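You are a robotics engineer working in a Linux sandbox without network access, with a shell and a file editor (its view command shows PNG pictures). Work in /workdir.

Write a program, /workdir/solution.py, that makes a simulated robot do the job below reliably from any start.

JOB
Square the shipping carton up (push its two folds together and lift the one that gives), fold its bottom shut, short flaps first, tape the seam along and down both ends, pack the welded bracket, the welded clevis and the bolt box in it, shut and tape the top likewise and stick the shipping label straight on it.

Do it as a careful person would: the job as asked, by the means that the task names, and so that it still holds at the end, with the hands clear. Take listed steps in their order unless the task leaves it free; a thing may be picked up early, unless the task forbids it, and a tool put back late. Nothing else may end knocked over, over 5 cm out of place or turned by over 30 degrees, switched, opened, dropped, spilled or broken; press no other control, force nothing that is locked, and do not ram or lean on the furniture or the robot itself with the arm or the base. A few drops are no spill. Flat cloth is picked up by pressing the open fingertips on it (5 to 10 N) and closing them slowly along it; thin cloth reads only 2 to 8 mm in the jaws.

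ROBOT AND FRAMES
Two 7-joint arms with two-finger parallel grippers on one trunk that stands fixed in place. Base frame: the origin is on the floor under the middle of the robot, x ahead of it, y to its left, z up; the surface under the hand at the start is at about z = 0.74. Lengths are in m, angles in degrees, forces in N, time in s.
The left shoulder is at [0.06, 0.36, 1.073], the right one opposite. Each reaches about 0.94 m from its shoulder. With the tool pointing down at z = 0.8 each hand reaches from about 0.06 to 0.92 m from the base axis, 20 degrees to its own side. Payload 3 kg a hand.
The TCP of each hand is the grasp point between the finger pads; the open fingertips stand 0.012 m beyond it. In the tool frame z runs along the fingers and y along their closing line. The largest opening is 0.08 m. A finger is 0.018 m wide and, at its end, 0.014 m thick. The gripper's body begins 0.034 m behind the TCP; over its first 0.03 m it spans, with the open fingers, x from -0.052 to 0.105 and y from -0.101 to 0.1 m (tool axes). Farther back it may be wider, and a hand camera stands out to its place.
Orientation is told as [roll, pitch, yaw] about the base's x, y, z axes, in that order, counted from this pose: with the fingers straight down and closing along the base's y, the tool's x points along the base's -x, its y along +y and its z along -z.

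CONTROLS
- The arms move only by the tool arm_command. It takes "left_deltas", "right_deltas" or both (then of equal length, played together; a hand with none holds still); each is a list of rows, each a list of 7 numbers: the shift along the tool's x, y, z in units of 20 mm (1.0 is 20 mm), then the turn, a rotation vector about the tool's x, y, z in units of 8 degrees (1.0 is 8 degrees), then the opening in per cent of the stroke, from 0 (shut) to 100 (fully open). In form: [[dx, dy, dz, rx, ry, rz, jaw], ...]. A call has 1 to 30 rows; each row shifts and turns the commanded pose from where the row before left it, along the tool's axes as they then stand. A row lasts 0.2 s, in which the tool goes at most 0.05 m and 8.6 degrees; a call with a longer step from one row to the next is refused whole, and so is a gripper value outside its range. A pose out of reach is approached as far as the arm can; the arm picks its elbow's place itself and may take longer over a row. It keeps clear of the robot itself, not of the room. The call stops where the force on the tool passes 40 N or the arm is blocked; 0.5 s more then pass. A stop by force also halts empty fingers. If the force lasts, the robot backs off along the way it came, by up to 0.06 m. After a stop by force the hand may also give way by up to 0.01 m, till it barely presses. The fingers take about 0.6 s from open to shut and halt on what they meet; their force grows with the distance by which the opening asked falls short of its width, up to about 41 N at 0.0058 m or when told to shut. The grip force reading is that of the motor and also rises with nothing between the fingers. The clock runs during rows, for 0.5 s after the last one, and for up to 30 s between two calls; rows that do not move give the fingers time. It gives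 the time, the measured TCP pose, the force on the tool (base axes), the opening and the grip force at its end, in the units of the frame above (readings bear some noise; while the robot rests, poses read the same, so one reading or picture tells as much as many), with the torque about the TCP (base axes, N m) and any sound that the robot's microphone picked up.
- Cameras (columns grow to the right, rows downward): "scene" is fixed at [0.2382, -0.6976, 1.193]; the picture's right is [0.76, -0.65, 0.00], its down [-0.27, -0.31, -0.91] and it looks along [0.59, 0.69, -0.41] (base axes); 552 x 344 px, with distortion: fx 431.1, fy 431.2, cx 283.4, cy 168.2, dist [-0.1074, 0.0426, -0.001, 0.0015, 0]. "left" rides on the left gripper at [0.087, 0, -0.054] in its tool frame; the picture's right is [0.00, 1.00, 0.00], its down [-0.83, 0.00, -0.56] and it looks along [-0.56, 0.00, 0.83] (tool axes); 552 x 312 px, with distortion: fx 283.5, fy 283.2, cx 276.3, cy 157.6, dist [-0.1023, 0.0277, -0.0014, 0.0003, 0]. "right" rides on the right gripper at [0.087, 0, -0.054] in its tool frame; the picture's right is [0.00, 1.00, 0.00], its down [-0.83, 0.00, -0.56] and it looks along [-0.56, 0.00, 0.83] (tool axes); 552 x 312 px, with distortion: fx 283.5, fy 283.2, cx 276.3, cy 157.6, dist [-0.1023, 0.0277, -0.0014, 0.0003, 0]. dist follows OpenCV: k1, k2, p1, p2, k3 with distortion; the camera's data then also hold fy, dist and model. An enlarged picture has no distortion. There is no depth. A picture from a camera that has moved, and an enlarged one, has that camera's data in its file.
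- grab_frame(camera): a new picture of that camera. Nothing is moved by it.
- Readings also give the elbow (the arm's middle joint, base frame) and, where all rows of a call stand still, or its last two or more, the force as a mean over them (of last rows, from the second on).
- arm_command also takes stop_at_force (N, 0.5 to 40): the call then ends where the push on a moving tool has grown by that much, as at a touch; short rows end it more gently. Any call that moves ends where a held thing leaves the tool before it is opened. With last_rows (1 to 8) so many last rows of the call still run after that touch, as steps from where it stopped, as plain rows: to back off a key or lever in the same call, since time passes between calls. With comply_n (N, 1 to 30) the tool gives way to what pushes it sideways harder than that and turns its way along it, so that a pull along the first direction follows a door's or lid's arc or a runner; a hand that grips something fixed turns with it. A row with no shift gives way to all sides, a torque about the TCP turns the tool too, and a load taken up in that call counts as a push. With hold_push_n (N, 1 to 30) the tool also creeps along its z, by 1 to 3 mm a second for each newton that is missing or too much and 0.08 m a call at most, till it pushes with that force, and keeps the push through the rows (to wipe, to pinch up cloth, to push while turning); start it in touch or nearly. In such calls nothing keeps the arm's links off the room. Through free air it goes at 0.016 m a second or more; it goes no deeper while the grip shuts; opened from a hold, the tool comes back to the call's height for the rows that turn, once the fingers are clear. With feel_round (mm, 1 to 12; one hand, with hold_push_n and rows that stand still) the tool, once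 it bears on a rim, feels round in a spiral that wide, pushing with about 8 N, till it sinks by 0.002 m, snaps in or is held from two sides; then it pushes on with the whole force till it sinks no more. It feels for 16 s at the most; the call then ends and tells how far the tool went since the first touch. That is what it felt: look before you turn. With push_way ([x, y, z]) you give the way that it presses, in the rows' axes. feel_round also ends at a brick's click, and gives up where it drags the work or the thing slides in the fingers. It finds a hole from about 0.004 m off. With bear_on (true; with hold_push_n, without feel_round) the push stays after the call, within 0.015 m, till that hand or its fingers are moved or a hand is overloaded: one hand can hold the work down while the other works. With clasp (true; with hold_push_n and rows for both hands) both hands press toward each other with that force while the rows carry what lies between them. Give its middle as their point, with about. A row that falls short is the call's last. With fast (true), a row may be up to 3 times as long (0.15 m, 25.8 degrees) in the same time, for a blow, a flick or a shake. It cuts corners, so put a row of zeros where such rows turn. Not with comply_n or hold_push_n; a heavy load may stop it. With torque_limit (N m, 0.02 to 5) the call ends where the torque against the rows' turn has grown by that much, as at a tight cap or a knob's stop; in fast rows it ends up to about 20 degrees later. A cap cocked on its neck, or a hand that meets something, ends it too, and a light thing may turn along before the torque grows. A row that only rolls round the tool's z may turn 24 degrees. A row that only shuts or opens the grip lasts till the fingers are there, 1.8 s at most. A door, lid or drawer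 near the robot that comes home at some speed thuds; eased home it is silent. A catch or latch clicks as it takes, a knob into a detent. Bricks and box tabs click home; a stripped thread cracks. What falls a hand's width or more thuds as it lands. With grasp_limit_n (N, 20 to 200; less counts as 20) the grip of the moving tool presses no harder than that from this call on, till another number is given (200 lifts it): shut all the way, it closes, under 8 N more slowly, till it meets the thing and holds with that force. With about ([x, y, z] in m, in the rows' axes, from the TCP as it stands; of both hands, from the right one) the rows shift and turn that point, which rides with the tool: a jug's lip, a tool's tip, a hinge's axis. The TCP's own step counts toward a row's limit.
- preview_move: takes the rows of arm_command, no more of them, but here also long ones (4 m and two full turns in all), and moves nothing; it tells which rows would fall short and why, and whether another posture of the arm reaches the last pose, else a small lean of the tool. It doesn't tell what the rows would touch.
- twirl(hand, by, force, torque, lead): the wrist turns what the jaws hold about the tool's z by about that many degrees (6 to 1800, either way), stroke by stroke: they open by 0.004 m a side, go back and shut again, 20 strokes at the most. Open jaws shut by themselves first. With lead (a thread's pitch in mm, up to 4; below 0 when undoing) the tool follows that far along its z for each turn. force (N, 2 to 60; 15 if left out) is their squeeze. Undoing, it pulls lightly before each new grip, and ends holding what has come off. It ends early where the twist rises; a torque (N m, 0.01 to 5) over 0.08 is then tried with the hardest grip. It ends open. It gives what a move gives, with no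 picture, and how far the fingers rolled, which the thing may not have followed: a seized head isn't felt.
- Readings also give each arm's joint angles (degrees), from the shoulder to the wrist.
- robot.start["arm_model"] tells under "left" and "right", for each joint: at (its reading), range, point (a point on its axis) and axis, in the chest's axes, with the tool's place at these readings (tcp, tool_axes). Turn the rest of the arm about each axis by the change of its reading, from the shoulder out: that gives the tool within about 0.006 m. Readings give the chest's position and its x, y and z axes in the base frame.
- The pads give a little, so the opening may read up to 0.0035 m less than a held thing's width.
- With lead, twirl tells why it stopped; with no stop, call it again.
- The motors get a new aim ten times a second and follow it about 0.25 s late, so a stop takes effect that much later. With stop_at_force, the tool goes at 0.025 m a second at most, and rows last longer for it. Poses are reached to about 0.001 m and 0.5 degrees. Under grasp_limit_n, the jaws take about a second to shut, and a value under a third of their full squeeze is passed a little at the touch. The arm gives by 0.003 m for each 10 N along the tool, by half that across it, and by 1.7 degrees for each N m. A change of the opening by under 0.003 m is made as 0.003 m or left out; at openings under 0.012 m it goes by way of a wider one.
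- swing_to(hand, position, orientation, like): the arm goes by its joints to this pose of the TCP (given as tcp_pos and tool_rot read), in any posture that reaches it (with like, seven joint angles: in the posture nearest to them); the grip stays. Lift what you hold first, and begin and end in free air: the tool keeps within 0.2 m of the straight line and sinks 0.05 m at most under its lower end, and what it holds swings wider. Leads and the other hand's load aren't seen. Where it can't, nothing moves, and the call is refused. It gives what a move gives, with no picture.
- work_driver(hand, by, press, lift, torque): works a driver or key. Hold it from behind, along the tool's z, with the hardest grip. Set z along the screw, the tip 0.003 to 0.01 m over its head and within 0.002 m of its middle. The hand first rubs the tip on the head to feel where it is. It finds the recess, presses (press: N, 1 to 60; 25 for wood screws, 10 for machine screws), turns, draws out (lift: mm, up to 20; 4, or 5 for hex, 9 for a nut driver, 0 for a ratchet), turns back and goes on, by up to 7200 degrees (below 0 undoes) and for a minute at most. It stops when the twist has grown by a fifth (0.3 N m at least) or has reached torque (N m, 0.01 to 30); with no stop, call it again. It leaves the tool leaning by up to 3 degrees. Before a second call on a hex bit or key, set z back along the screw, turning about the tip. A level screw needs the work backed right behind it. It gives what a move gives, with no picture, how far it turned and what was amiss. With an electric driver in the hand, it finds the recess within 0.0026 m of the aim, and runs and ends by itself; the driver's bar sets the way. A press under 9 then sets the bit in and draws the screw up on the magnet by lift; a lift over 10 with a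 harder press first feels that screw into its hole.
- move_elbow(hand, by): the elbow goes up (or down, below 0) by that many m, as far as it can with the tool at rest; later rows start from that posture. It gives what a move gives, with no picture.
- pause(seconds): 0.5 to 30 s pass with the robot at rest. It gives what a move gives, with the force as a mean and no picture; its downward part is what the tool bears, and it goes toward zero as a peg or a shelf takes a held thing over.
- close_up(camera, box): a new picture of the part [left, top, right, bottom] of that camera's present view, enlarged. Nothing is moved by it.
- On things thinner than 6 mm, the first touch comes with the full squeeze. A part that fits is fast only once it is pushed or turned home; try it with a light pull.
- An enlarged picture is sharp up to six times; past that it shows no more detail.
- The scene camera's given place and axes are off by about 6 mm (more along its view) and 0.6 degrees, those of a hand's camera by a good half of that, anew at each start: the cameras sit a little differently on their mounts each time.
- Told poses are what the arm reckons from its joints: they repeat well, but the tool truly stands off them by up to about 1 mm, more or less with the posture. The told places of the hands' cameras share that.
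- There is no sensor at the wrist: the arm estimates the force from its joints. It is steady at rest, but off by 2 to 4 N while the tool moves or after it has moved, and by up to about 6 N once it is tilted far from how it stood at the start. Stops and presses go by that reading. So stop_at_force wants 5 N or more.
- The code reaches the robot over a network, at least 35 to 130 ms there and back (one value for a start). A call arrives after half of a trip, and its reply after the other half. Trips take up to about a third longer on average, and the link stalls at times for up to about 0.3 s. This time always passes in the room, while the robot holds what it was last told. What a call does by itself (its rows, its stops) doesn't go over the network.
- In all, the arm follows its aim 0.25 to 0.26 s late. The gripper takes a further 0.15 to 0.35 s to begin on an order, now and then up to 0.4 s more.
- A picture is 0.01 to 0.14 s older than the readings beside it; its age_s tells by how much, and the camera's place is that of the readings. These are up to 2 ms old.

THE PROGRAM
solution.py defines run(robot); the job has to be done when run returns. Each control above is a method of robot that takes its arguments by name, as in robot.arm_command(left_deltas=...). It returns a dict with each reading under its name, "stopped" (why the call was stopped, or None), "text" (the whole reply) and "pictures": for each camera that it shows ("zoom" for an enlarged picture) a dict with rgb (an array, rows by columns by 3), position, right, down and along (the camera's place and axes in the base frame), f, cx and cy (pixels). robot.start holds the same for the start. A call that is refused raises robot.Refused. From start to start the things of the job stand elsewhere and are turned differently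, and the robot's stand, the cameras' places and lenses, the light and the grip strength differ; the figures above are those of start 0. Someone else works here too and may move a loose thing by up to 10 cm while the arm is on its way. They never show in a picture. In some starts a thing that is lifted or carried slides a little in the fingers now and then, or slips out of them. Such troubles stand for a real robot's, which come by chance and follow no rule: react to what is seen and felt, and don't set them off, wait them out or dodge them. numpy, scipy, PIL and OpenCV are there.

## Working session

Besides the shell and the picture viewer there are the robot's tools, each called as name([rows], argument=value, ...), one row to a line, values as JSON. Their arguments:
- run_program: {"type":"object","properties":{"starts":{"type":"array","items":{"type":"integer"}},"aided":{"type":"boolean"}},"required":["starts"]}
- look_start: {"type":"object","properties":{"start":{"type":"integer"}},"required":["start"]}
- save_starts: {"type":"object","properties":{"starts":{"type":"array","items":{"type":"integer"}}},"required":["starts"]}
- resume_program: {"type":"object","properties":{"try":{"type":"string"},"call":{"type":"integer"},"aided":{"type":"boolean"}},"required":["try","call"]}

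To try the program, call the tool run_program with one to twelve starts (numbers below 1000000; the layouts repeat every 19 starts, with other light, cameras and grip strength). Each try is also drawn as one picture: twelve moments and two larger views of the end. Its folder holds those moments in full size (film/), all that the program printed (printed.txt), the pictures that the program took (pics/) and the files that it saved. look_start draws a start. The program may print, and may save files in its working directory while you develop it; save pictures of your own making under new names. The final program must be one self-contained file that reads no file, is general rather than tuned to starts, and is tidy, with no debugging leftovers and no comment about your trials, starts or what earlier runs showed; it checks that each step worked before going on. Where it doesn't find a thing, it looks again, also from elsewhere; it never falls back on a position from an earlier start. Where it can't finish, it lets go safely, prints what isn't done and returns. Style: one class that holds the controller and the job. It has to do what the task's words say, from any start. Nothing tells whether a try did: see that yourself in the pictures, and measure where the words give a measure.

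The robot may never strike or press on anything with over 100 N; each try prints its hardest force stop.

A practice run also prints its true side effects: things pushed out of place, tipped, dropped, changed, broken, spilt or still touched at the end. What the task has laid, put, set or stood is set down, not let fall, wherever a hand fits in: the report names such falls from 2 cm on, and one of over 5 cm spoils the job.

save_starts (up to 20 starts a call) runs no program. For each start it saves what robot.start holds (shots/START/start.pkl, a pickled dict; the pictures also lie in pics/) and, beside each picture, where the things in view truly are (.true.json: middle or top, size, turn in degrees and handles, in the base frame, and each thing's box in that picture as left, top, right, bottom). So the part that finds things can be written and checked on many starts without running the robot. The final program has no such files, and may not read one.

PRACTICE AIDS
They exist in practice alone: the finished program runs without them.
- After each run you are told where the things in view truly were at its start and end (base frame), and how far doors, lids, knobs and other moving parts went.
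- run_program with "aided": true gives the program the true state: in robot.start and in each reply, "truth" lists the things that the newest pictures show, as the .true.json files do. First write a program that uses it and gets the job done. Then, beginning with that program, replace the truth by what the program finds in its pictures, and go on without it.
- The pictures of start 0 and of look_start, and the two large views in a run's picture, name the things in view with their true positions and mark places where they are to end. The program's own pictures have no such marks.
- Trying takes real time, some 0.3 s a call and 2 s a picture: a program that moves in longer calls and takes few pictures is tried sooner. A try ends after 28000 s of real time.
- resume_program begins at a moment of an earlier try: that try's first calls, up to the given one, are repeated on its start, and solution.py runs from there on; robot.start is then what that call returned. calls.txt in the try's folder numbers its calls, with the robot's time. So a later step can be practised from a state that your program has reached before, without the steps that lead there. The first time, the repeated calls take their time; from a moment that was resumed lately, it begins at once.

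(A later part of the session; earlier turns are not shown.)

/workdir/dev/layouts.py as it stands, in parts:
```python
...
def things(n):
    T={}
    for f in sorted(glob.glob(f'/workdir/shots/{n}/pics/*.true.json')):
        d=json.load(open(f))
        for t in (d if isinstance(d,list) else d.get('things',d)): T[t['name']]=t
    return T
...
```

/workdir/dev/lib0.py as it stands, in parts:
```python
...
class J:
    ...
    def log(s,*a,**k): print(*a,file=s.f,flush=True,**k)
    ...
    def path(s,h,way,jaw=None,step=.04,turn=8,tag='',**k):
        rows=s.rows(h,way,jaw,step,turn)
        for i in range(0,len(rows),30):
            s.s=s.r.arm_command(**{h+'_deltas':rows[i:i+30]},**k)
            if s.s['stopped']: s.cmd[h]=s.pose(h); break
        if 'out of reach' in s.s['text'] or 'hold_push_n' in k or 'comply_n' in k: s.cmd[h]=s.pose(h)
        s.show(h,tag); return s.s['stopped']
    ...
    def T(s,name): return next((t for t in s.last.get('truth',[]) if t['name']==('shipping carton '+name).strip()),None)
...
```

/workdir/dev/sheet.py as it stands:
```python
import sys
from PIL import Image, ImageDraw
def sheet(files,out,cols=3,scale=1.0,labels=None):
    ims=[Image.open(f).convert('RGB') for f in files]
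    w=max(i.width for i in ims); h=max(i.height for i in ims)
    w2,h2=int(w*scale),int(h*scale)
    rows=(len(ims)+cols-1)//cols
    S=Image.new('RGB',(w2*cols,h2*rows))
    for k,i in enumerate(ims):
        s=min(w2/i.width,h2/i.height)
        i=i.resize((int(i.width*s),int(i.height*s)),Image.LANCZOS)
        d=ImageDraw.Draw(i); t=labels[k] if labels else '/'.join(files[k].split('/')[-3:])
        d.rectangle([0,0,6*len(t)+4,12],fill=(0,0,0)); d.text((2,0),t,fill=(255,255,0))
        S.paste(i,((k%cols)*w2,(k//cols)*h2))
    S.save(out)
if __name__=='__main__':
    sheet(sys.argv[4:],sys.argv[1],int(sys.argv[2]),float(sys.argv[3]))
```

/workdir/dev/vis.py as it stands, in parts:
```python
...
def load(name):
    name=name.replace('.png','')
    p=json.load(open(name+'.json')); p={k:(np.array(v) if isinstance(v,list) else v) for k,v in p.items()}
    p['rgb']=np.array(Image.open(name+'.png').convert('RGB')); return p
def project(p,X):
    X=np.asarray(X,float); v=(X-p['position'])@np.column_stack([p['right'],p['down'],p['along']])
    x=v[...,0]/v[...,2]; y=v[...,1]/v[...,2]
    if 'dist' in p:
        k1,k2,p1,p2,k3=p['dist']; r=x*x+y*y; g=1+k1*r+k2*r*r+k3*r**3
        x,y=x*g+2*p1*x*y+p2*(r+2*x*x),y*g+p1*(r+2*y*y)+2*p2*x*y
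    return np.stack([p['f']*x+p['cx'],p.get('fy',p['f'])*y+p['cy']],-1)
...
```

```bash
cd /workdir
for r in 035 036 037 038 039 043; do echo "## $r"; sed -n '/^def run/,$p' runs/${r}_start0/solution.py | grep -v "show=j.show"; done
```

```text
## 035
def run(robot):
    B=Box([.645,-.177],-20,.866); B.c[2]-=.0015
    def go(W,tag='',**k):
        j.path('right',W,step=.008,**k); f=np.array(j.s['right_force']); p,R=j.pose('right'); r=p+R@[-.195,-.0335,0]-B.at(0,0,.002)
        j.log(tag,j.s['time_s'],'at %.1f %.1f'%(r@B.e1*1e3,r[2]*1e3),'F %.1f %.1f'%(f@B.e1,f[2]),'T %.2f'%(np.array(j.s['right_ft_torque'])@B.e2),'L',j.s['left_force'],[l for l in j.s['text'].split('\n') if 'heard' in l or 'stop' in l or 'reach' in l],np.round(j.s['right_joint angles']))
    G=lambda *a,**k:gunpush(B,*a,**k)
    j.cmd['right']=G(-.118,-.06,48,90,0)
    for g in(41,33,25,15):
        go([G(-.1135,-.035,g,180,6,pt=(-.1845,-.0085))],'cut%d'%g); j.zoom_at('scene',B.at(-.11,0,-.03),.2,'d%02d'%(60-g))
    go([G(-.16,-.06,25,180,0)],'away'); j.zoom_at('scene',B.at(-.11,0,-.02),.22,'e1')
    go([G(-.17,.05,0,180,0)],'away'); go([G(-.05,.08,0,180,0,)],'away'); j.by('right',-B.e2*.2)
    j.by('left',[0,0,.08])
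    j.go('left',*j.look_pose(B.at(-.27,.05,.1),B.at(-.11,0,-.03),B.e2)); j.pic('left','f0'); j.zoom_at('left',B.at(-.11,0,-.02),.16,'f1')
    j.go('left',*j.look_pose(B.at(0,.08,.25),B.at(0,0,0),B.e1)); j.pic('left','f2'); F(j,'f3')
## 036
def run(robot):
    B=Box([.646,-.1765],-20,.866); show('left'); show('right')
    j.go('left',[.6,.1,1.1],hand(200,0))
    j.go('right',[.62,-.40,1.03],gunpose(B,0,0,60)[1]); j.go('right',[.68,-.45,1.0],hand(190)); g=np.array([.6948,-.482,.769])
    j.go('right',g+[0,0,.03]); j.go('right',g+[0,0,-.002],step=.005); show('right','gun down'); j.grip('right',100); j.by('right',[0,0,.12]); j.pic('right','a0'); j.truth('gun')
    a=-20; c=np.r_[B.c[:2],.836]; j.jaw={'left':60,'right':60}
    j.move2((c+[0,.22,.2],hand(235,0)),(c+[0,-.22,.2],hand(125,0)))
    j.move2(*flipposes(c+[0,0,.15],a,0,30,.14)); j.move2(*flipposes(c,a,0,30,.095)); F(j,'a1','wall')
    j.move2(*flipposes(c,a,0,30,.075),step=.004); show('left','t'); show('right','t')
    j.move2(*flipposes(c,a,0,30,.069),step=.003); show('left','s'); show('right','s')
    c1=np.r_[.655,-.17,.94]
    j.move2(*flipposes(c1,a,0,30,.069),step=.02); F(j,'a2','wall')
    be=lambda p:np.interp(p,[0,90,120,180],[30,10,0,-45])
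    for p0 in(0,60,120):
        j.arc(lambda t:flipposes(c1,a+(p0+60*t)/180*10,p0+60*t,be(p0+60*t),.069),12); F(j,'b%03d'%(p0+60),'wall'); show('left'); show('right')
    c2=np.r_[.655,-.17,.83]
    j.move2(*flipposes(c2,-10,180,-45,.069),step=.015); F(j,'c0','wall'); show('left'); show('right')
    j.move2(*flipposes(c2-[0,0,.008],-10,180,-45,.069),step=.003); F(j,'c1','wall'); show('left'); show('right')
    j.move2(*flipposes(c2-[0,0,.008],-10,180,-45,.1),step=.005); j.move2(*flipposes(c2+[0,0,.15],-10,180,-45,.13)); F(j,'c2','carton')
    j.go('left',*j.look_pose(np.array([.55,.15,.95]),[.66,.15,.76],[0,-1,0])); j.pic('left','d0'); j.truth('weld','bolt')
    for n in('welded bracket','welded clevis','bolt box'):
        t=[t for t in j.last['truth'] if t['name']==n]
        if t: j.zoom_at('left',t[0]['centre'],.16,'e_'+n[-4:].strip())
## 037
def run(robot):
    B=Box([.6553,-.1687],-10,.792); j.jaw={'left':80,'right':80}
    S=lambda s,**k:(spread(B,1,s,**k),spread(B,-1,s,**k))
    j.move2(*[up(P,.06) for P in S(0,off=.012)]); j.move2(*S(0,off=.012),step=.02); F(j,'a0','top flap'); s0=0
    for s in(30,60,90,110,125,135,145):
        j.arc(lambda t:S(s0+(s-s0)*t),6); s0=s; F(j,'b%03d'%s,'top flap',pic=s in(90,135))
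        if j.s['left_force'][2]>14: break
    j.arc(lambda t:S(s0-60*t),8); j.move2(*[up(P,.08) for P in S(s0-60)]); F(j,'c0','top flap')
## 038
def run(robot):
    B=Box([.655,-.1687],-9.5,.792); j.jaw={'left':100,'right':100}
    j.move2(([.55,.2,1.05],hand(180)),([.6,-.25,1.05],hand(180)))
    def yawto(h,p,a0,a1): j.path(h,[(j.cmd[h][0]+(p-j.cmd[h][0])*t,hand(a0+(a1-a0)*t)) for t in(.34,.67,1)])
    def pick(h,c,yaw,top,w):
        a=180+(yaw+90)%180-90; p=np.r_[c,top-.007+.012]; j.jaw[h]=w
        yawto(h,p+[0,0,.1],180,a); j.go(h,p,step=.02); j.grip(h,0); show(h,'got'); j.by(h,[0,0,.03],step=.01); return a
    def put(name,a,slot,cam,w):
        j.go('right',np.r_[j.cmd['right'][0][:2],.99]); p=B.at(*slot,0); yawto('right',np.r_[p[:2],.99],a,cam); show('right','over')
        j.go('right',np.r_[p[:2],.835],step=.02); F(j,name+'0','top flap',pic=False)
        for z in(.818,.811,.807):
            j.go('right',np.r_[p[:2],z],step=.004); F(j,name+'1','top flap',pic=False); show('right')
        j.pic('right',name+'2'); j.truth('weld','bolt'); j.grip('right',w); show('right','open'); j.pic('right',name+'3'); j.truth('weld','bolt')
        j.go('right',np.r_[p[:2],.99],step=.03); yawto('right',np.array([.6,-.1,1.02]),cam,180)
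    a=pick('right',[.58,.118],147,.772,90); put('a',a,(-.048,0),B.a+360,75)
    for n,c,yaw,top,w,slot in(('b',[.712,.127],-101,.778,45,(.046,.029)),('c',[.706,.284],32,.779,75,(.046,-.029))):
        j.go('right',[.6,-.25,1.05]); a=pick('left',c,yaw,top,w); p=np.array([.6,.08,top+.005]); yawto('left',p+[0,0,.03],a,180); j.go('left',p,step=.01); j.grip('left',w); j.by('left',[0,0,.1]); j.go('left',[.5,.36,1.05])
        j.go('right',[.6,.05,1.0]); a=pick('right',p[:2],0,top,w); put(n,a,slot,B.a+180,w)
    j.go('right',*j.look_pose(B.at(-.02,0,.25),B.at(0,0,-.1),-B.e2)); j.pic('right','d'); j.truth('weld','bolt'); F(j,'e','top flap')
## 039
def run(robot):
    B=Box([.652,-.1827],-4,.792); j.jaw={'left':100,'right':100}
    j.move2(([.55,.3,1.05],hand(180)),([.55,-.35,1.05],hand(180)))
    def yawto(h,p,a0,a1,l0=0,l1=0): j.path(h,[(j.cmd[h][0]+(p-j.cmd[h][0])*t,hand(a0+(a1-a0)*t,l0+(l1-l0)*t)) for t in(.34,.67,1)])
    def where(h,n,c):
        j.pic(h,'w'); t=[t for t in j.last['truth'] if t['name']==n]; j.log(n,t and (t[0]['centre'],t[0]['yaw'])); return np.array(t[0]['centre'][:2]) if t else np.array(c)
    def pick(h,n,c,a,z,w,lean=0,d=0):
        j.jaw[h]=w; R=hand(a,lean); yawto(h,np.r_[c,z]-R[:,2]*.12,180,a,0,lean); c=where(h,n,c); p=np.r_[c,z]+az(a)*d
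        j.path(h,[(p-R[:,2]*.06,None),(p,None)],step=.02); j.grip(h,0); show(h,'got'); j.by(h,[0,0,.04],step=.01)
    def put(name,a,l,slot,cam,w):
        j.go('right',np.r_[j.cmd['right'][0][:2],.99]); p=B.at(*slot,0); yawto('right',np.r_[p[:2],.99],a,cam,l,0)
        j.go('right',np.r_[p[:2],.83],step=.02); j.go('right',np.r_[p[:2],.807],step=.004); F(j,name+'1','top flap',pic=False); show('right')
        j.pic('right',name+'2'); j.truth('clevis','bolt'); j.grip('right',w); j.pic('right',name+'3'); j.truth('clevis','bolt')
        j.go('right',np.r_[p[:2],.99],step=.03); yawto('right',np.array([.6,-.1,1.02]),cam,180)
    pick('left','welded clevis',[.589,-.005],90,.758,100,20); j.by('left',[0,.04,.08]); p=np.array([.68,.1,.759]); j.go('left',p+[0,0,.08]); j.go('left',p,step=.01); j.grip('left',100); j.by('left',[0,.03,.1]); yawto('left',np.array([.5,.45,1.05]),90,180,20)
    pick('right','welded clevis',p[:2],180,.784,60); put('b',180,0,(.044,-.033),B.a+180,45)
    pick('right','bolt box',[.536,.135],117,.774,85,25,.02); put('c',117,25,(-.03,0),B.a+360,68)
    j.go('right',*j.look_pose(B.at(-.02,0,.25),B.at(0,0,-.1),-B.e2)); j.pic('right','d'); j.truth('weld','bolt'); F(j,'e','top flap')
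## 043
def run(robot):
    B=Box([.6513,-.1847],-4,.792); j.jaw={'left':80,'right':80}
    j.swing('right',[.55,-.25,1.05],hand(180),like=[-20,15,30,120,-10,50,10]); show('right','sw')
    H=touch(hand(B.a+90,45),B.at(0,.072,.002),UP); j.go('left',*up(H,.1),jaw=5); j.go('left',*up(H,.01),step=.02); j.go('left',*up(H,-.009),step=.004); F(j,'a','top flap'); j.jaw['right']=60
    for sg in(-1,1):
        j.go('right',*up(short1(B,sg,0,.012),.04)); j.go('right',*short1(B,sg,0,.012),step=.02); j.go('right',*short1(B,sg,0,.002)); th0=0
        for th in(25,60,120):
            j.path('right',[short1(B,sg,t) for t in np.linspace(th0,th,9)[1:]]); th0=th; F(j,'a%d%03d'%(sg+1,th),'top flap',pic=th>100)
        j.path('right',[short1(B,sg,t,.004) for t in np.linspace(120,55,6)[1:]]); j.go('right',np.r_[j.cmd['right'][0][:2],.96])
    j.by('left',[0,0,.08]); j.jaw={'left':80,'right':80}
    S=lambda s,**k:(lift(B,1,s,**k),lift(B,-1,s,**k))
    j.move2(*[up(P,.12) for P in S(78,off=.012)]); j.move2(*S(78,off=.012),step=.02); F(j,'b0','top flap',pic=False)
    j.arc(lambda t:S(82-82*t),20); F(j,'b1','top flap',pic=False)
    j.arc(lambda t:S(35*t,off=.008*t),6); j.move2(*[up(P,.08) for P in S(35,off=.008)]); F(j,'d0','top flap')
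    j.jaw={'left':100,'right':100}; B=boxof(j,.792); j.log(B.c,B.a)
    R=hand(B.a-90); P=lambda t,sg=1,**k:B.long(sg,t,lean=55,r=np.interp(t,[0,50,90],[.066,.048,.048]),**k)
    j.move2(up(P(-35,off=.03),.1),(B.at(0,-.04,.13),R)); j.move2(P(-35,off=.01),(B.at(0,-.04,.06),R),step=.02)
    j.go('right',B.at(0,-.04,-.008),step=.008); F(j,'d1','top flap'); th0=-35
    for th in(0,28):
        j.path('left',[P(t) for t in np.linspace(th0,th,7)[1:]]); th0=th; F(j,'e%03d'%(th+50),'top flap',pic=th>0)
    j.by('right',[0,0,.12],step=.02); F(j,'f0','top flap',pic=False)
    j.path('left',[P(t) for t in np.linspace(28,88,10)[1:]]); F(j,'f1','top flap')
    j.go('right',*up(P(-35,-1,off=.03),.1)); j.go('right',*P(-35,-1,off=.01),step=.02); th0=-35
    for th in(0,45,92):
        j.path('right',[P(t,-1) for t in np.linspace(th0,th,9)[1:]]); th0=th; F(j,'g%03d'%th,'top flap',pic=th>50)
    j.move2(P(95),P(95,-1)); F(j,'g100','top flap',pic=False)
    j.arc(lambda t:(up(P(92-55*t),.01*t),up(P(92-55*t,-1),.01*t)),8); j.move2(up(P(37),.1),up(P(37,-1),.1)); F(j,'h','top flap')
```

```bash
cd /workdir; cat > dev/col.py <<'E'
import sys; sys.path.insert(0,'dev')
import numpy as np,cv2,pickle
from layouts import things
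from vis import project
from PIL import Image
def az(a): return np.array([np.cos(np.radians(a)),np.sin(np.radians(a)),0])
rows={}
for n in range(38):
    s=pickle.load(open(f'shots/{n}/start.pkl','rb')); T=things(n)
    for cam in('left','right'):
        p=s['pictures'][cam]; p={k:(np.array(v) if isinstance(v,(list,tuple)) else v) for k,v in p.items()}
        im=cv2.GaussianBlur(p['rgb'].astype(np.float32),(0,0),1)+4; ch=np.dstack([np.log(im[...,0]/im[...,1]),np.log(im[...,2]/im[...,1])]); L=im[...,1]
        m=(L>np.percentile(L,50))&(np.abs(ch[...,0]-.03)<.17)&(np.abs(ch[...,1]+.05)<.2); ref=np.median(ch[m],0); L0=np.median(L[m])
        rows.setdefault('ref',[]).append([*ref,L0/255])
        def add(k,X):
            for u,v in project(p,np.atleast_2d(X)):
                if 3<u<548 and 3<v<235: rows.setdefault(k,[]).append([*(ch[int(v),int(u)]-ref),L[int(v),int(u)]/L0])
        c=T['shipping carton']; e=az(c['yaw']); f=az(c['yaw']+90)
        add('card',[np.array(c['centre'])+e*a+f*b+[0,0,.008] for a in(-.08,-.02,.08,.15,.22) for b in(-.1,-.02,.03,.1)])
        add('table',[np.array(c['centre'])+e*a+f*.145 for a in(-.02,.08,.15)])
        add('floor',[[.6,y,0] for y in(-.3,-.1,.1)])
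        for k in('welded bracket','welded clevis','shipping label'):
            if k in T: add(k,[np.array(T[k]['centre'])+d for d in([0,0,0],[.01,0,0],[0,.01,0],[-.01,0,0])])
        if 'bolt box' in T: t=T['bolt box']; add('bolt',[np.array(t['centre'])+az(t['yaw'])*d+[0,0,.016] for d in(-.032,.032)])
        if 'red tape gun' in T:
            t=T['red tape gun']; u=az(t['yaw']); v=az(t['yaw']+90); G=np.array(t['centre'])
            add('handle',[G+u*a-v*.017+[0,0,.01] for a in(-.12,-.09,-.06)]); add('hub',[G+u*.035+v*.009+d+[0,0,.027] for d in(u*.02,-u*.02)]); add('roll',[G+u*.035+v*.009+d+[0,0,.025] for d in(u*.045,v*.045,-v*.045)])
for k,v in rows.items(): print(k,len(v),*[np.round(np.percentile(np.array(v)[:,i],[1,10,50,90,99]),2) for i in range(3)])
E
python3 dev/col.py; python3 - <<'E'
import sys; sys.path.insert(0,'/workdir/dev')
from layouts import things
print([ (n,things(n)['red tape gun']['centre'],things(n)['red tape gun']['yaw']) for n in range(38) if 'red tape gun' in things(n)])
print(things(12)['red tape gun'],things(0)['welded clevis'],things(0)['welded bracket'],things(0)['bolt box'])
import pickle,numpy as np
P=np.array([[*s['left_tcp_pos'],*s['right_tcp_pos'],*s['left_tool_rot'],*s['right_tool_rot']] for s in (pickle.load(open(f'/workdir/shots/{n}/start.pkl','rb')) for n in range(38))]); print(P.min(0),P.max(0))
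s=pickle.load(open('/workdir/shots/0/start.pkl','rb')); print({k:v for k,v in s['pictures']['left'].items() if k!='rgb'}); print(s.keys())
E
python3 dev/sheet.py out/a.png 3 1 runs/036_start0/v_e_*.png
```

```text
[(12, [0.794, -0.606, 0.769], 10.0), (17, [0.738, -0.644, 0.769], 26.0), (18, [0.744, -0.656, 0.769], 10.0), (21, [0.744, -0.656, 0.769], 10.0)]
{'name': 'red tape gun', 'centre': [0.794, -0.606, 0.769], 'size': [0.307, 0.125, 0.058], 'yaw': 10.0, 'tilt': 0, 'foot_top_z': [0.74, 0.798], 'handles': [[0.705, -0.639, 0.769]], 'box': [333, 125, 424, 160]} {'name': 'welded clevis', 'centre': [0.706, 0.284, 0.759], 'size': [0.066, 0.048, 0.039], 'yaw': 32.0, 'tilt': 0, 'foot_top_z': [0.74, 0.779], 'box': [168, 149, 196, 170]} {'name': 'welded bracket', 'centre': [0.712, 0.127, 0.759], 'size': [0.08, 0.05, 0.038], 'yaw': -101.0, 'tilt': 0, 'foot_top_z': [0.74, 0.778], 'box': [199, 163, 231, 192]} {'name': 'bolt box', 'centre': [0.587, 0.106, 0.756], 'size': [0.07, 0.045, 0.032], 'yaw': 147.0, 'tilt': 0, 'foot_top_z': [0.74, 0.772], 'box': [153, 184, 189, 207]}
[ 0.3931  0.0485  0.9792  0.4175 -0.4318  0.9792 -0.1    -0.1    -0.1
 -0.1    -0.1    -0.1   ] [ 0.6896  0.6155  1.0824  0.6248 -0.1246  1.0851  0.1     0.1     0.1
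  0.1     0.1     0.2   ]
{'position': array([0.5364, 0.2682, 1.0607]), 'right': array([2.e-03, 1.e+00, 6.e-04]), 'down': array([ 0.8279, -0.002 ,  0.5608]), 'along': array([ 5.608e-01, -6.000e-04, -8.279e-01]), 'f': 283.5, 'cx': 276.3, 'cy': 157.6, 'fy': 283.2, 'dist': array([-0.1023,  0.0277, -0.0014,  0.0003,  0.    ]), 'model': 'radial', 'age_s': 0.083}
dict_keys(['stopped', 'text', 'time_s', 'left_tcp_pos', 'left_tool_rot', 'left_force', 'left_ft_torque', 'left_width', 'left_gripper_force', 'left_joint angles', 'left_elbow', 'right_tcp_pos', 'right_tool_rot', 'right_force', 'right_ft_torque', 'right_width', 'right_gripper_force', 'right_joint angles', 'right_elbow', 'chest position', 'chest axes', 'pictures', 'arm_model'])Traceback (most recent call last):
  File "/workdir/dev/col.py", line 18, in <module>
    c=T['shipping carton']; e=az(c['yaw']); f=az(c['yaw']+90)
      ~^^^^^^^^^^^^^^^^^^^
KeyError: 'shipping carton'
```

View /workdir/out/a.png

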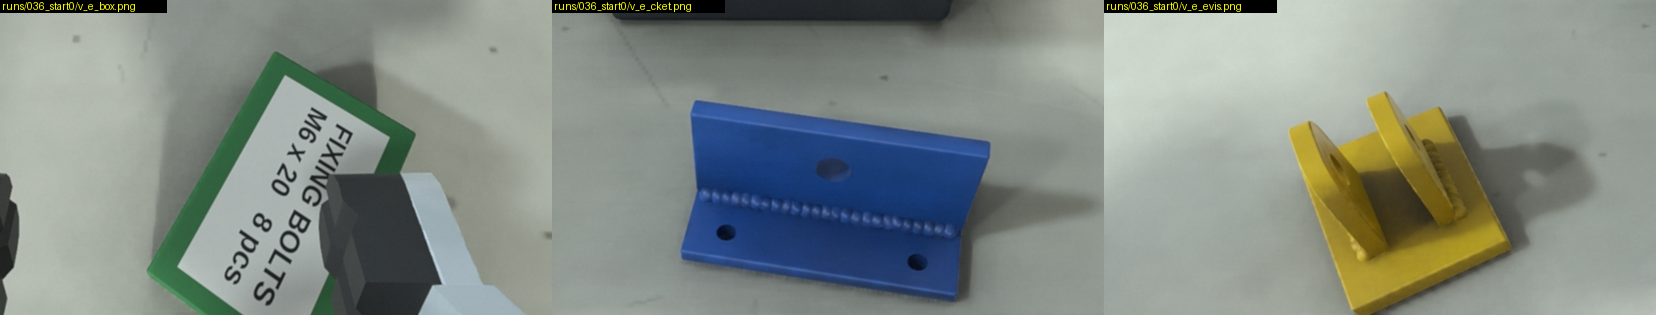

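```bash
cd /workdir; sed -i "s/    s=pickle.load(open(f'shots\/{n}\/start.pkl','rb')); T=things(n)/    s=pickle.load(open(f'shots\/{n}\/start.pkl','rb')); T={**things(n%19),**things(n%19+19)}/" dev/col.py; python3 dev/col.py;  python3 - <<'E'
import pickle,numpy as np
for n in range(38):
    s=pickle.load(open(f'/workdir/shots/{n}/start.pkl','rb'))
    if s['left_tcp_pos'][1]>.35 or n<3: print(n,s['left_tcp_pos'],s['right_tcp_pos'],s['left_joint angles'],s['right_joint angles'])
E
cat dev/kin.py dev/coll.py; ls runs/*/v_*gun* 2>/dev/null | head
```

```text
ref 76 [-0.05 -0.01  0.03  0.06  0.08] [-0.14 -0.13 -0.09 -0.03 -0.01] [0.49 0.6  0.69 0.8  0.87]
card 967 [0.16 0.16 0.17 0.19 0.2 ] [-0.27 -0.26 -0.25 -0.23 -0.22] [0.4  0.54 0.73 0.81 0.86]
table 96 [-0.   -0.    0.    0.03  0.05] [-0.05 -0.04 -0.01  0.    0.  ] [0.79 0.87 1.02 1.07 1.11]
welded bracket 241 [-0.77 -0.67 -0.52 -0.39 -0.06] [0.17 0.59 0.66 0.7  0.74] [0.21 0.24 0.32 0.48 0.76]
welded clevis 199 [0.11 0.17 0.21 0.26 0.32] [-2.29 -1.76 -1.29 -0.96 -0.76] [0.21 0.39 0.67 0.95 1.23]
shipping label 110 [-0.06 -0.03 -0.02 -0.01  0.  ] [0.02 0.05 0.06 0.08 0.11] [0.88 1.02 1.19 1.32 1.35]
bolt 112 [-0.57 -0.51 -0.27 -0.04 -0.  ] [-0.39 -0.34 -0.17  0.01  0.05] [0.46 0.62 0.88 1.2  1.37]
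floor 162 [-0.    0.02  0.02  0.04  0.04] [-0.07 -0.07 -0.06 -0.04  0.  ] [0.55 0.6  0.7  0.82 1.07]
handle 22 [0.93 0.96 0.98 1.02 1.03] [-0.04 -0.04 -0.02 -0.01 -0.  ] [0.35 0.35 0.37 0.39 0.39]
hub 5 [0.93 0.93 1.03 1.04 1.05] [-0.04 -0.04 -0.02 -0.    0.  ] [0.25 0.27 0.31 0.33 0.33]
roll 7 [0.11 0.16 0.3  0.41 0.44] [-0.62 -0.57 -0.44 -0.16 -0.1 ] [0.3  0.31 0.56 0.76 0.88]
0 [0.6229, 0.2678, 1.0078] [0.6248, -0.2279, 1.0302] [5.2, 7.7, 4.2, 118.5, -0.7, 53.9, 9.8] [8.6, 7.7, 4.8, 115.0, -0.8, 57.4, 13.7]
1 [0.5633, 0.267, 1.0819] [0.5211, -0.1246, 1.0448] [5.3, -6.5, 5.0, 124.5, 0.6, 62.0, 10.0] [21.5, -3.5, 5.5, 126.7, 0.4, 56.7, 26.7]
2 [0.6665, 0.1229, 1.0108] [0.4175, -0.3184, 1.0556] [18.1, 20.9, 3.7, 99.2, -1.6, 59.9, 22.4] [1.6, -33.0, 4.8, 152.9, 3.0, 60.0, 4.1]
24 [0.4326, 0.5539, 1.078] [0.5805, -0.384, 1.0634] [-27.6, -22.6, 0.1, 141.2, 0.0, 61.3, -27.5] [-3.2, -4.0, 0.5, 124.5, 0.1, 59.5, -2.8]
26 [0.3931, 0.6155, 1.0033] [0.5056, -0.2503, 1.0219] [-38.2, -16.8, 0.8, 147.7, 0.3, 49.2, -37.7] [7.0, -11.7, 6.7, 139.5, 1.7, 52.2, 12.6]
37 [0.4256, 0.5662, 0.985] [0.4313, -0.2905, 1.0286] [-26.6, -14.9, -2.8, 148.9, -1.0, 45.9, -28.6] [5.7, -27.2, 4.8, 152.7, 2.7, 54.5, 8.4]
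import numpy as np, pickle
from scipy.spatial.transform import Rotation as Rot
def skew(a): return np.array([[0,-a[2],a[1]],[a[2],0,-a[0]],[-a[1],a[0],0]])
class Arm:
    def __init__(s,start,h):
        m=start['arm_model'][h]; C=np.array(start['chest axes']).T; o=np.array(start['chest position'])
        s.q0=np.radians(m['at']); s.lim=np.radians(m['range']); s.pt=np.array(m['point'])@C.T+o; s.ax=np.array(m['axis'])@C.T
        s.ax/=np.linalg.norm(s.ax,axis=1,keepdims=True)
        s.tcp=C@m['tcp']+o; s.R=C@np.array(m['tool_axes']).T; s.K=[skew(a) for a in s.ax]; s.K2=[k@k for k in s.K]
    def fk(s,q):
        R=np.eye(3); t=np.zeros(3); P=np.empty((7,3)); A=np.empty((7,3))
        for i in range(7):
            P[i]=R@s.pt[i]+t; A[i]=R@s.ax[i]; d=q[i]-s.q0[i]
            R=R@(np.eye(3)+np.sin(d)*s.K[i]+(1-np.cos(d))*s.K2[i]); t=P[i]-R@s.pt[i]
        return R@s.tcp+t,R@s.R,P,A
    def ik(s,p,R,q,n=60,pull=0.15):
        q=np.array(q,float); mid=s.lim.mean(1); half=np.ptp(s.lim,axis=1)/2
        for k in range(n):
            pp,RR,P,A=s.fk(q); e=np.r_[p-pp,.3*Rot.from_matrix(R@RR.T).as_rotvec()]
            J=np.r_[np.cross(A,pp-P).T,.3*A.T]; Ji=J.T@np.linalg.inv(J@J.T+2e-4*np.eye(6))
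            g=-pull*((q-mid)/half)**3*(k<n-8)
            d=Ji@e+g-Ji@(J@g); d*=min(1,.3/max(abs(d).max(),1e-9))
            q=np.clip(q+d,s.lim[:,0]+.02,s.lim[:,1]-.02)
            if np.linalg.norm(e)<2e-4 and abs(d).max()<2e-3: break
        return q,np.linalg.norm(e)
    def margin(s,q): return np.degrees(np.minimum(q-s.lim[:,0],s.lim[:,1]-q).min())
    def follow(s,way,q=None,verbose=True):
        q=s.q0 if q is None else q; p0,Ra=s.fk(q)[:2]; out=[]
        for p,R in way:
            rv=Rot.from_matrix(Ra.T@R).as_rotvec(); n=int(max(1,np.linalg.norm(p-p0)/.05,np.linalg.norm(rv)/.2)); w=0
            for i in range(1,n+1):
                q,e=s.ik(p0+(p-p0)*i/n,Ra@Rot.from_rotvec(rv*i/n).as_matrix(),q,25); w=max(w,e)
            p0,Ra=p,R; out.append((q,w))
            if verbose: P=s.fk(q)[2]; print(np.round(p,3),'q',np.degrees(q).round().astype(int),'err %.3f'%w,'mar %.0f'%s.margin(q),'elb',P[3].round(2),'wr',P[5].round(2))
        return out
def arms(n=0):
    st=pickle.load(open(f'/workdir/shots/{n}/start.pkl','rb')); return {h:Arm(st,h) for h in('left','right')}
import sys; sys.path.insert(0,'/workdir/dev')
from kin import *
from lib0 import rpy,rot,frame,unit
np.set_printoptions(precision=3,suppress=True,linewidth=160)
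HAND=[([0,y,z],.022) for y in np.linspace(-.08,.08,7) for z in(-.055,-.085)]+[([.087,0,-.054],.02),([.05,0,-.08],.012),([-.04,0,-.06],.016),([0,0,-.125],.047),([0,0,-.16],.05)]
def spheres(a,q):
    p,R,P,X=a.fk(q); S=[(p+R@np.array(c),r) for c,r in HAND]
    j7=p-R[:,2]*.207
    S+=[(j7,.052),(j7-R[:,2]*.03,.045),((j7+P[5])/2,.052),(P[5],.058)]
    el=P[3]; fa=P[4]-X[4]*np.sign(X[4]@(P[4]-el))*.384
    S+=[(fa+(P[4]-fa)*t,.062) for t in(0,.15,.3,.45)]+[(fa+(P[4]-fa)*t+X[5]*s*.04,.045) for t in(.6,.75,.9,1) for s in(1,-1)]+[(el,.085)]
    return np.array([c for c,r in S]),np.array([r for c,r in S])
def gap(A,B): return (np.linalg.norm(A[0][:,None]-B[0][None],axis=2)-A[1][:,None]-B[1][None]).min()
def ik(a,p,R,q=None,j3=45):
    q=(a.q0 if q is None else q).copy(); p0,Ra=a.fk(q)[:2]; rv=Rot.from_matrix(Ra.T@R).as_rotvec(); n=int(max(1,np.linalg.norm(p-p0)/.08,np.linalg.norm(rv)/.3)); mid=a.lim.mean(1); half=np.ptp(a.lim,axis=1)/2
    for i in list(range(1,n+1))+[n]*2:
        pt,Rt=p0+(p-p0)*i/n,Ra@Rot.from_rotvec(rv*i/n).as_matrix()
        for k in range(14):
            pp,RR,P,A=a.fk(q); e=np.r_[pt-pp,.3*Rot.from_matrix(Rt@RR.T).as_rotvec()]
            J=np.r_[np.cross(A,pp-P).T,.3*A.T]; Ji=J.T@np.linalg.inv(J@J.T+2e-4*np.eye(6))
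            g=-.3*((q-mid)/half)**7; g[2]+=.3*(np.radians(j3)-q[2]); g*=k<9
            d=Ji@e+g-Ji@(J@g); d*=min(1,.3/max(abs(d).max(),1e-9)); q=np.clip(q+d,a.lim[:,0]+.02,a.lim[:,1]-.02)
    return q,np.linalg.norm(e)
A=arms(0); L,Rr=A['left'],A['right']
def dq(q): return ' '.join('%4d'%v for v in np.degrees(q))
def az(a): return np.array([np.cos(np.radians(a)),np.sin(np.radians(a)),0])
UP=np.array([0,0,1.])
def hand(cam_az,lean):
    x=az(cam_az); z=-UP; R=np.column_stack([x,np.cross(z,x),z]); return rot(np.cross(UP,x),lean)@R
```

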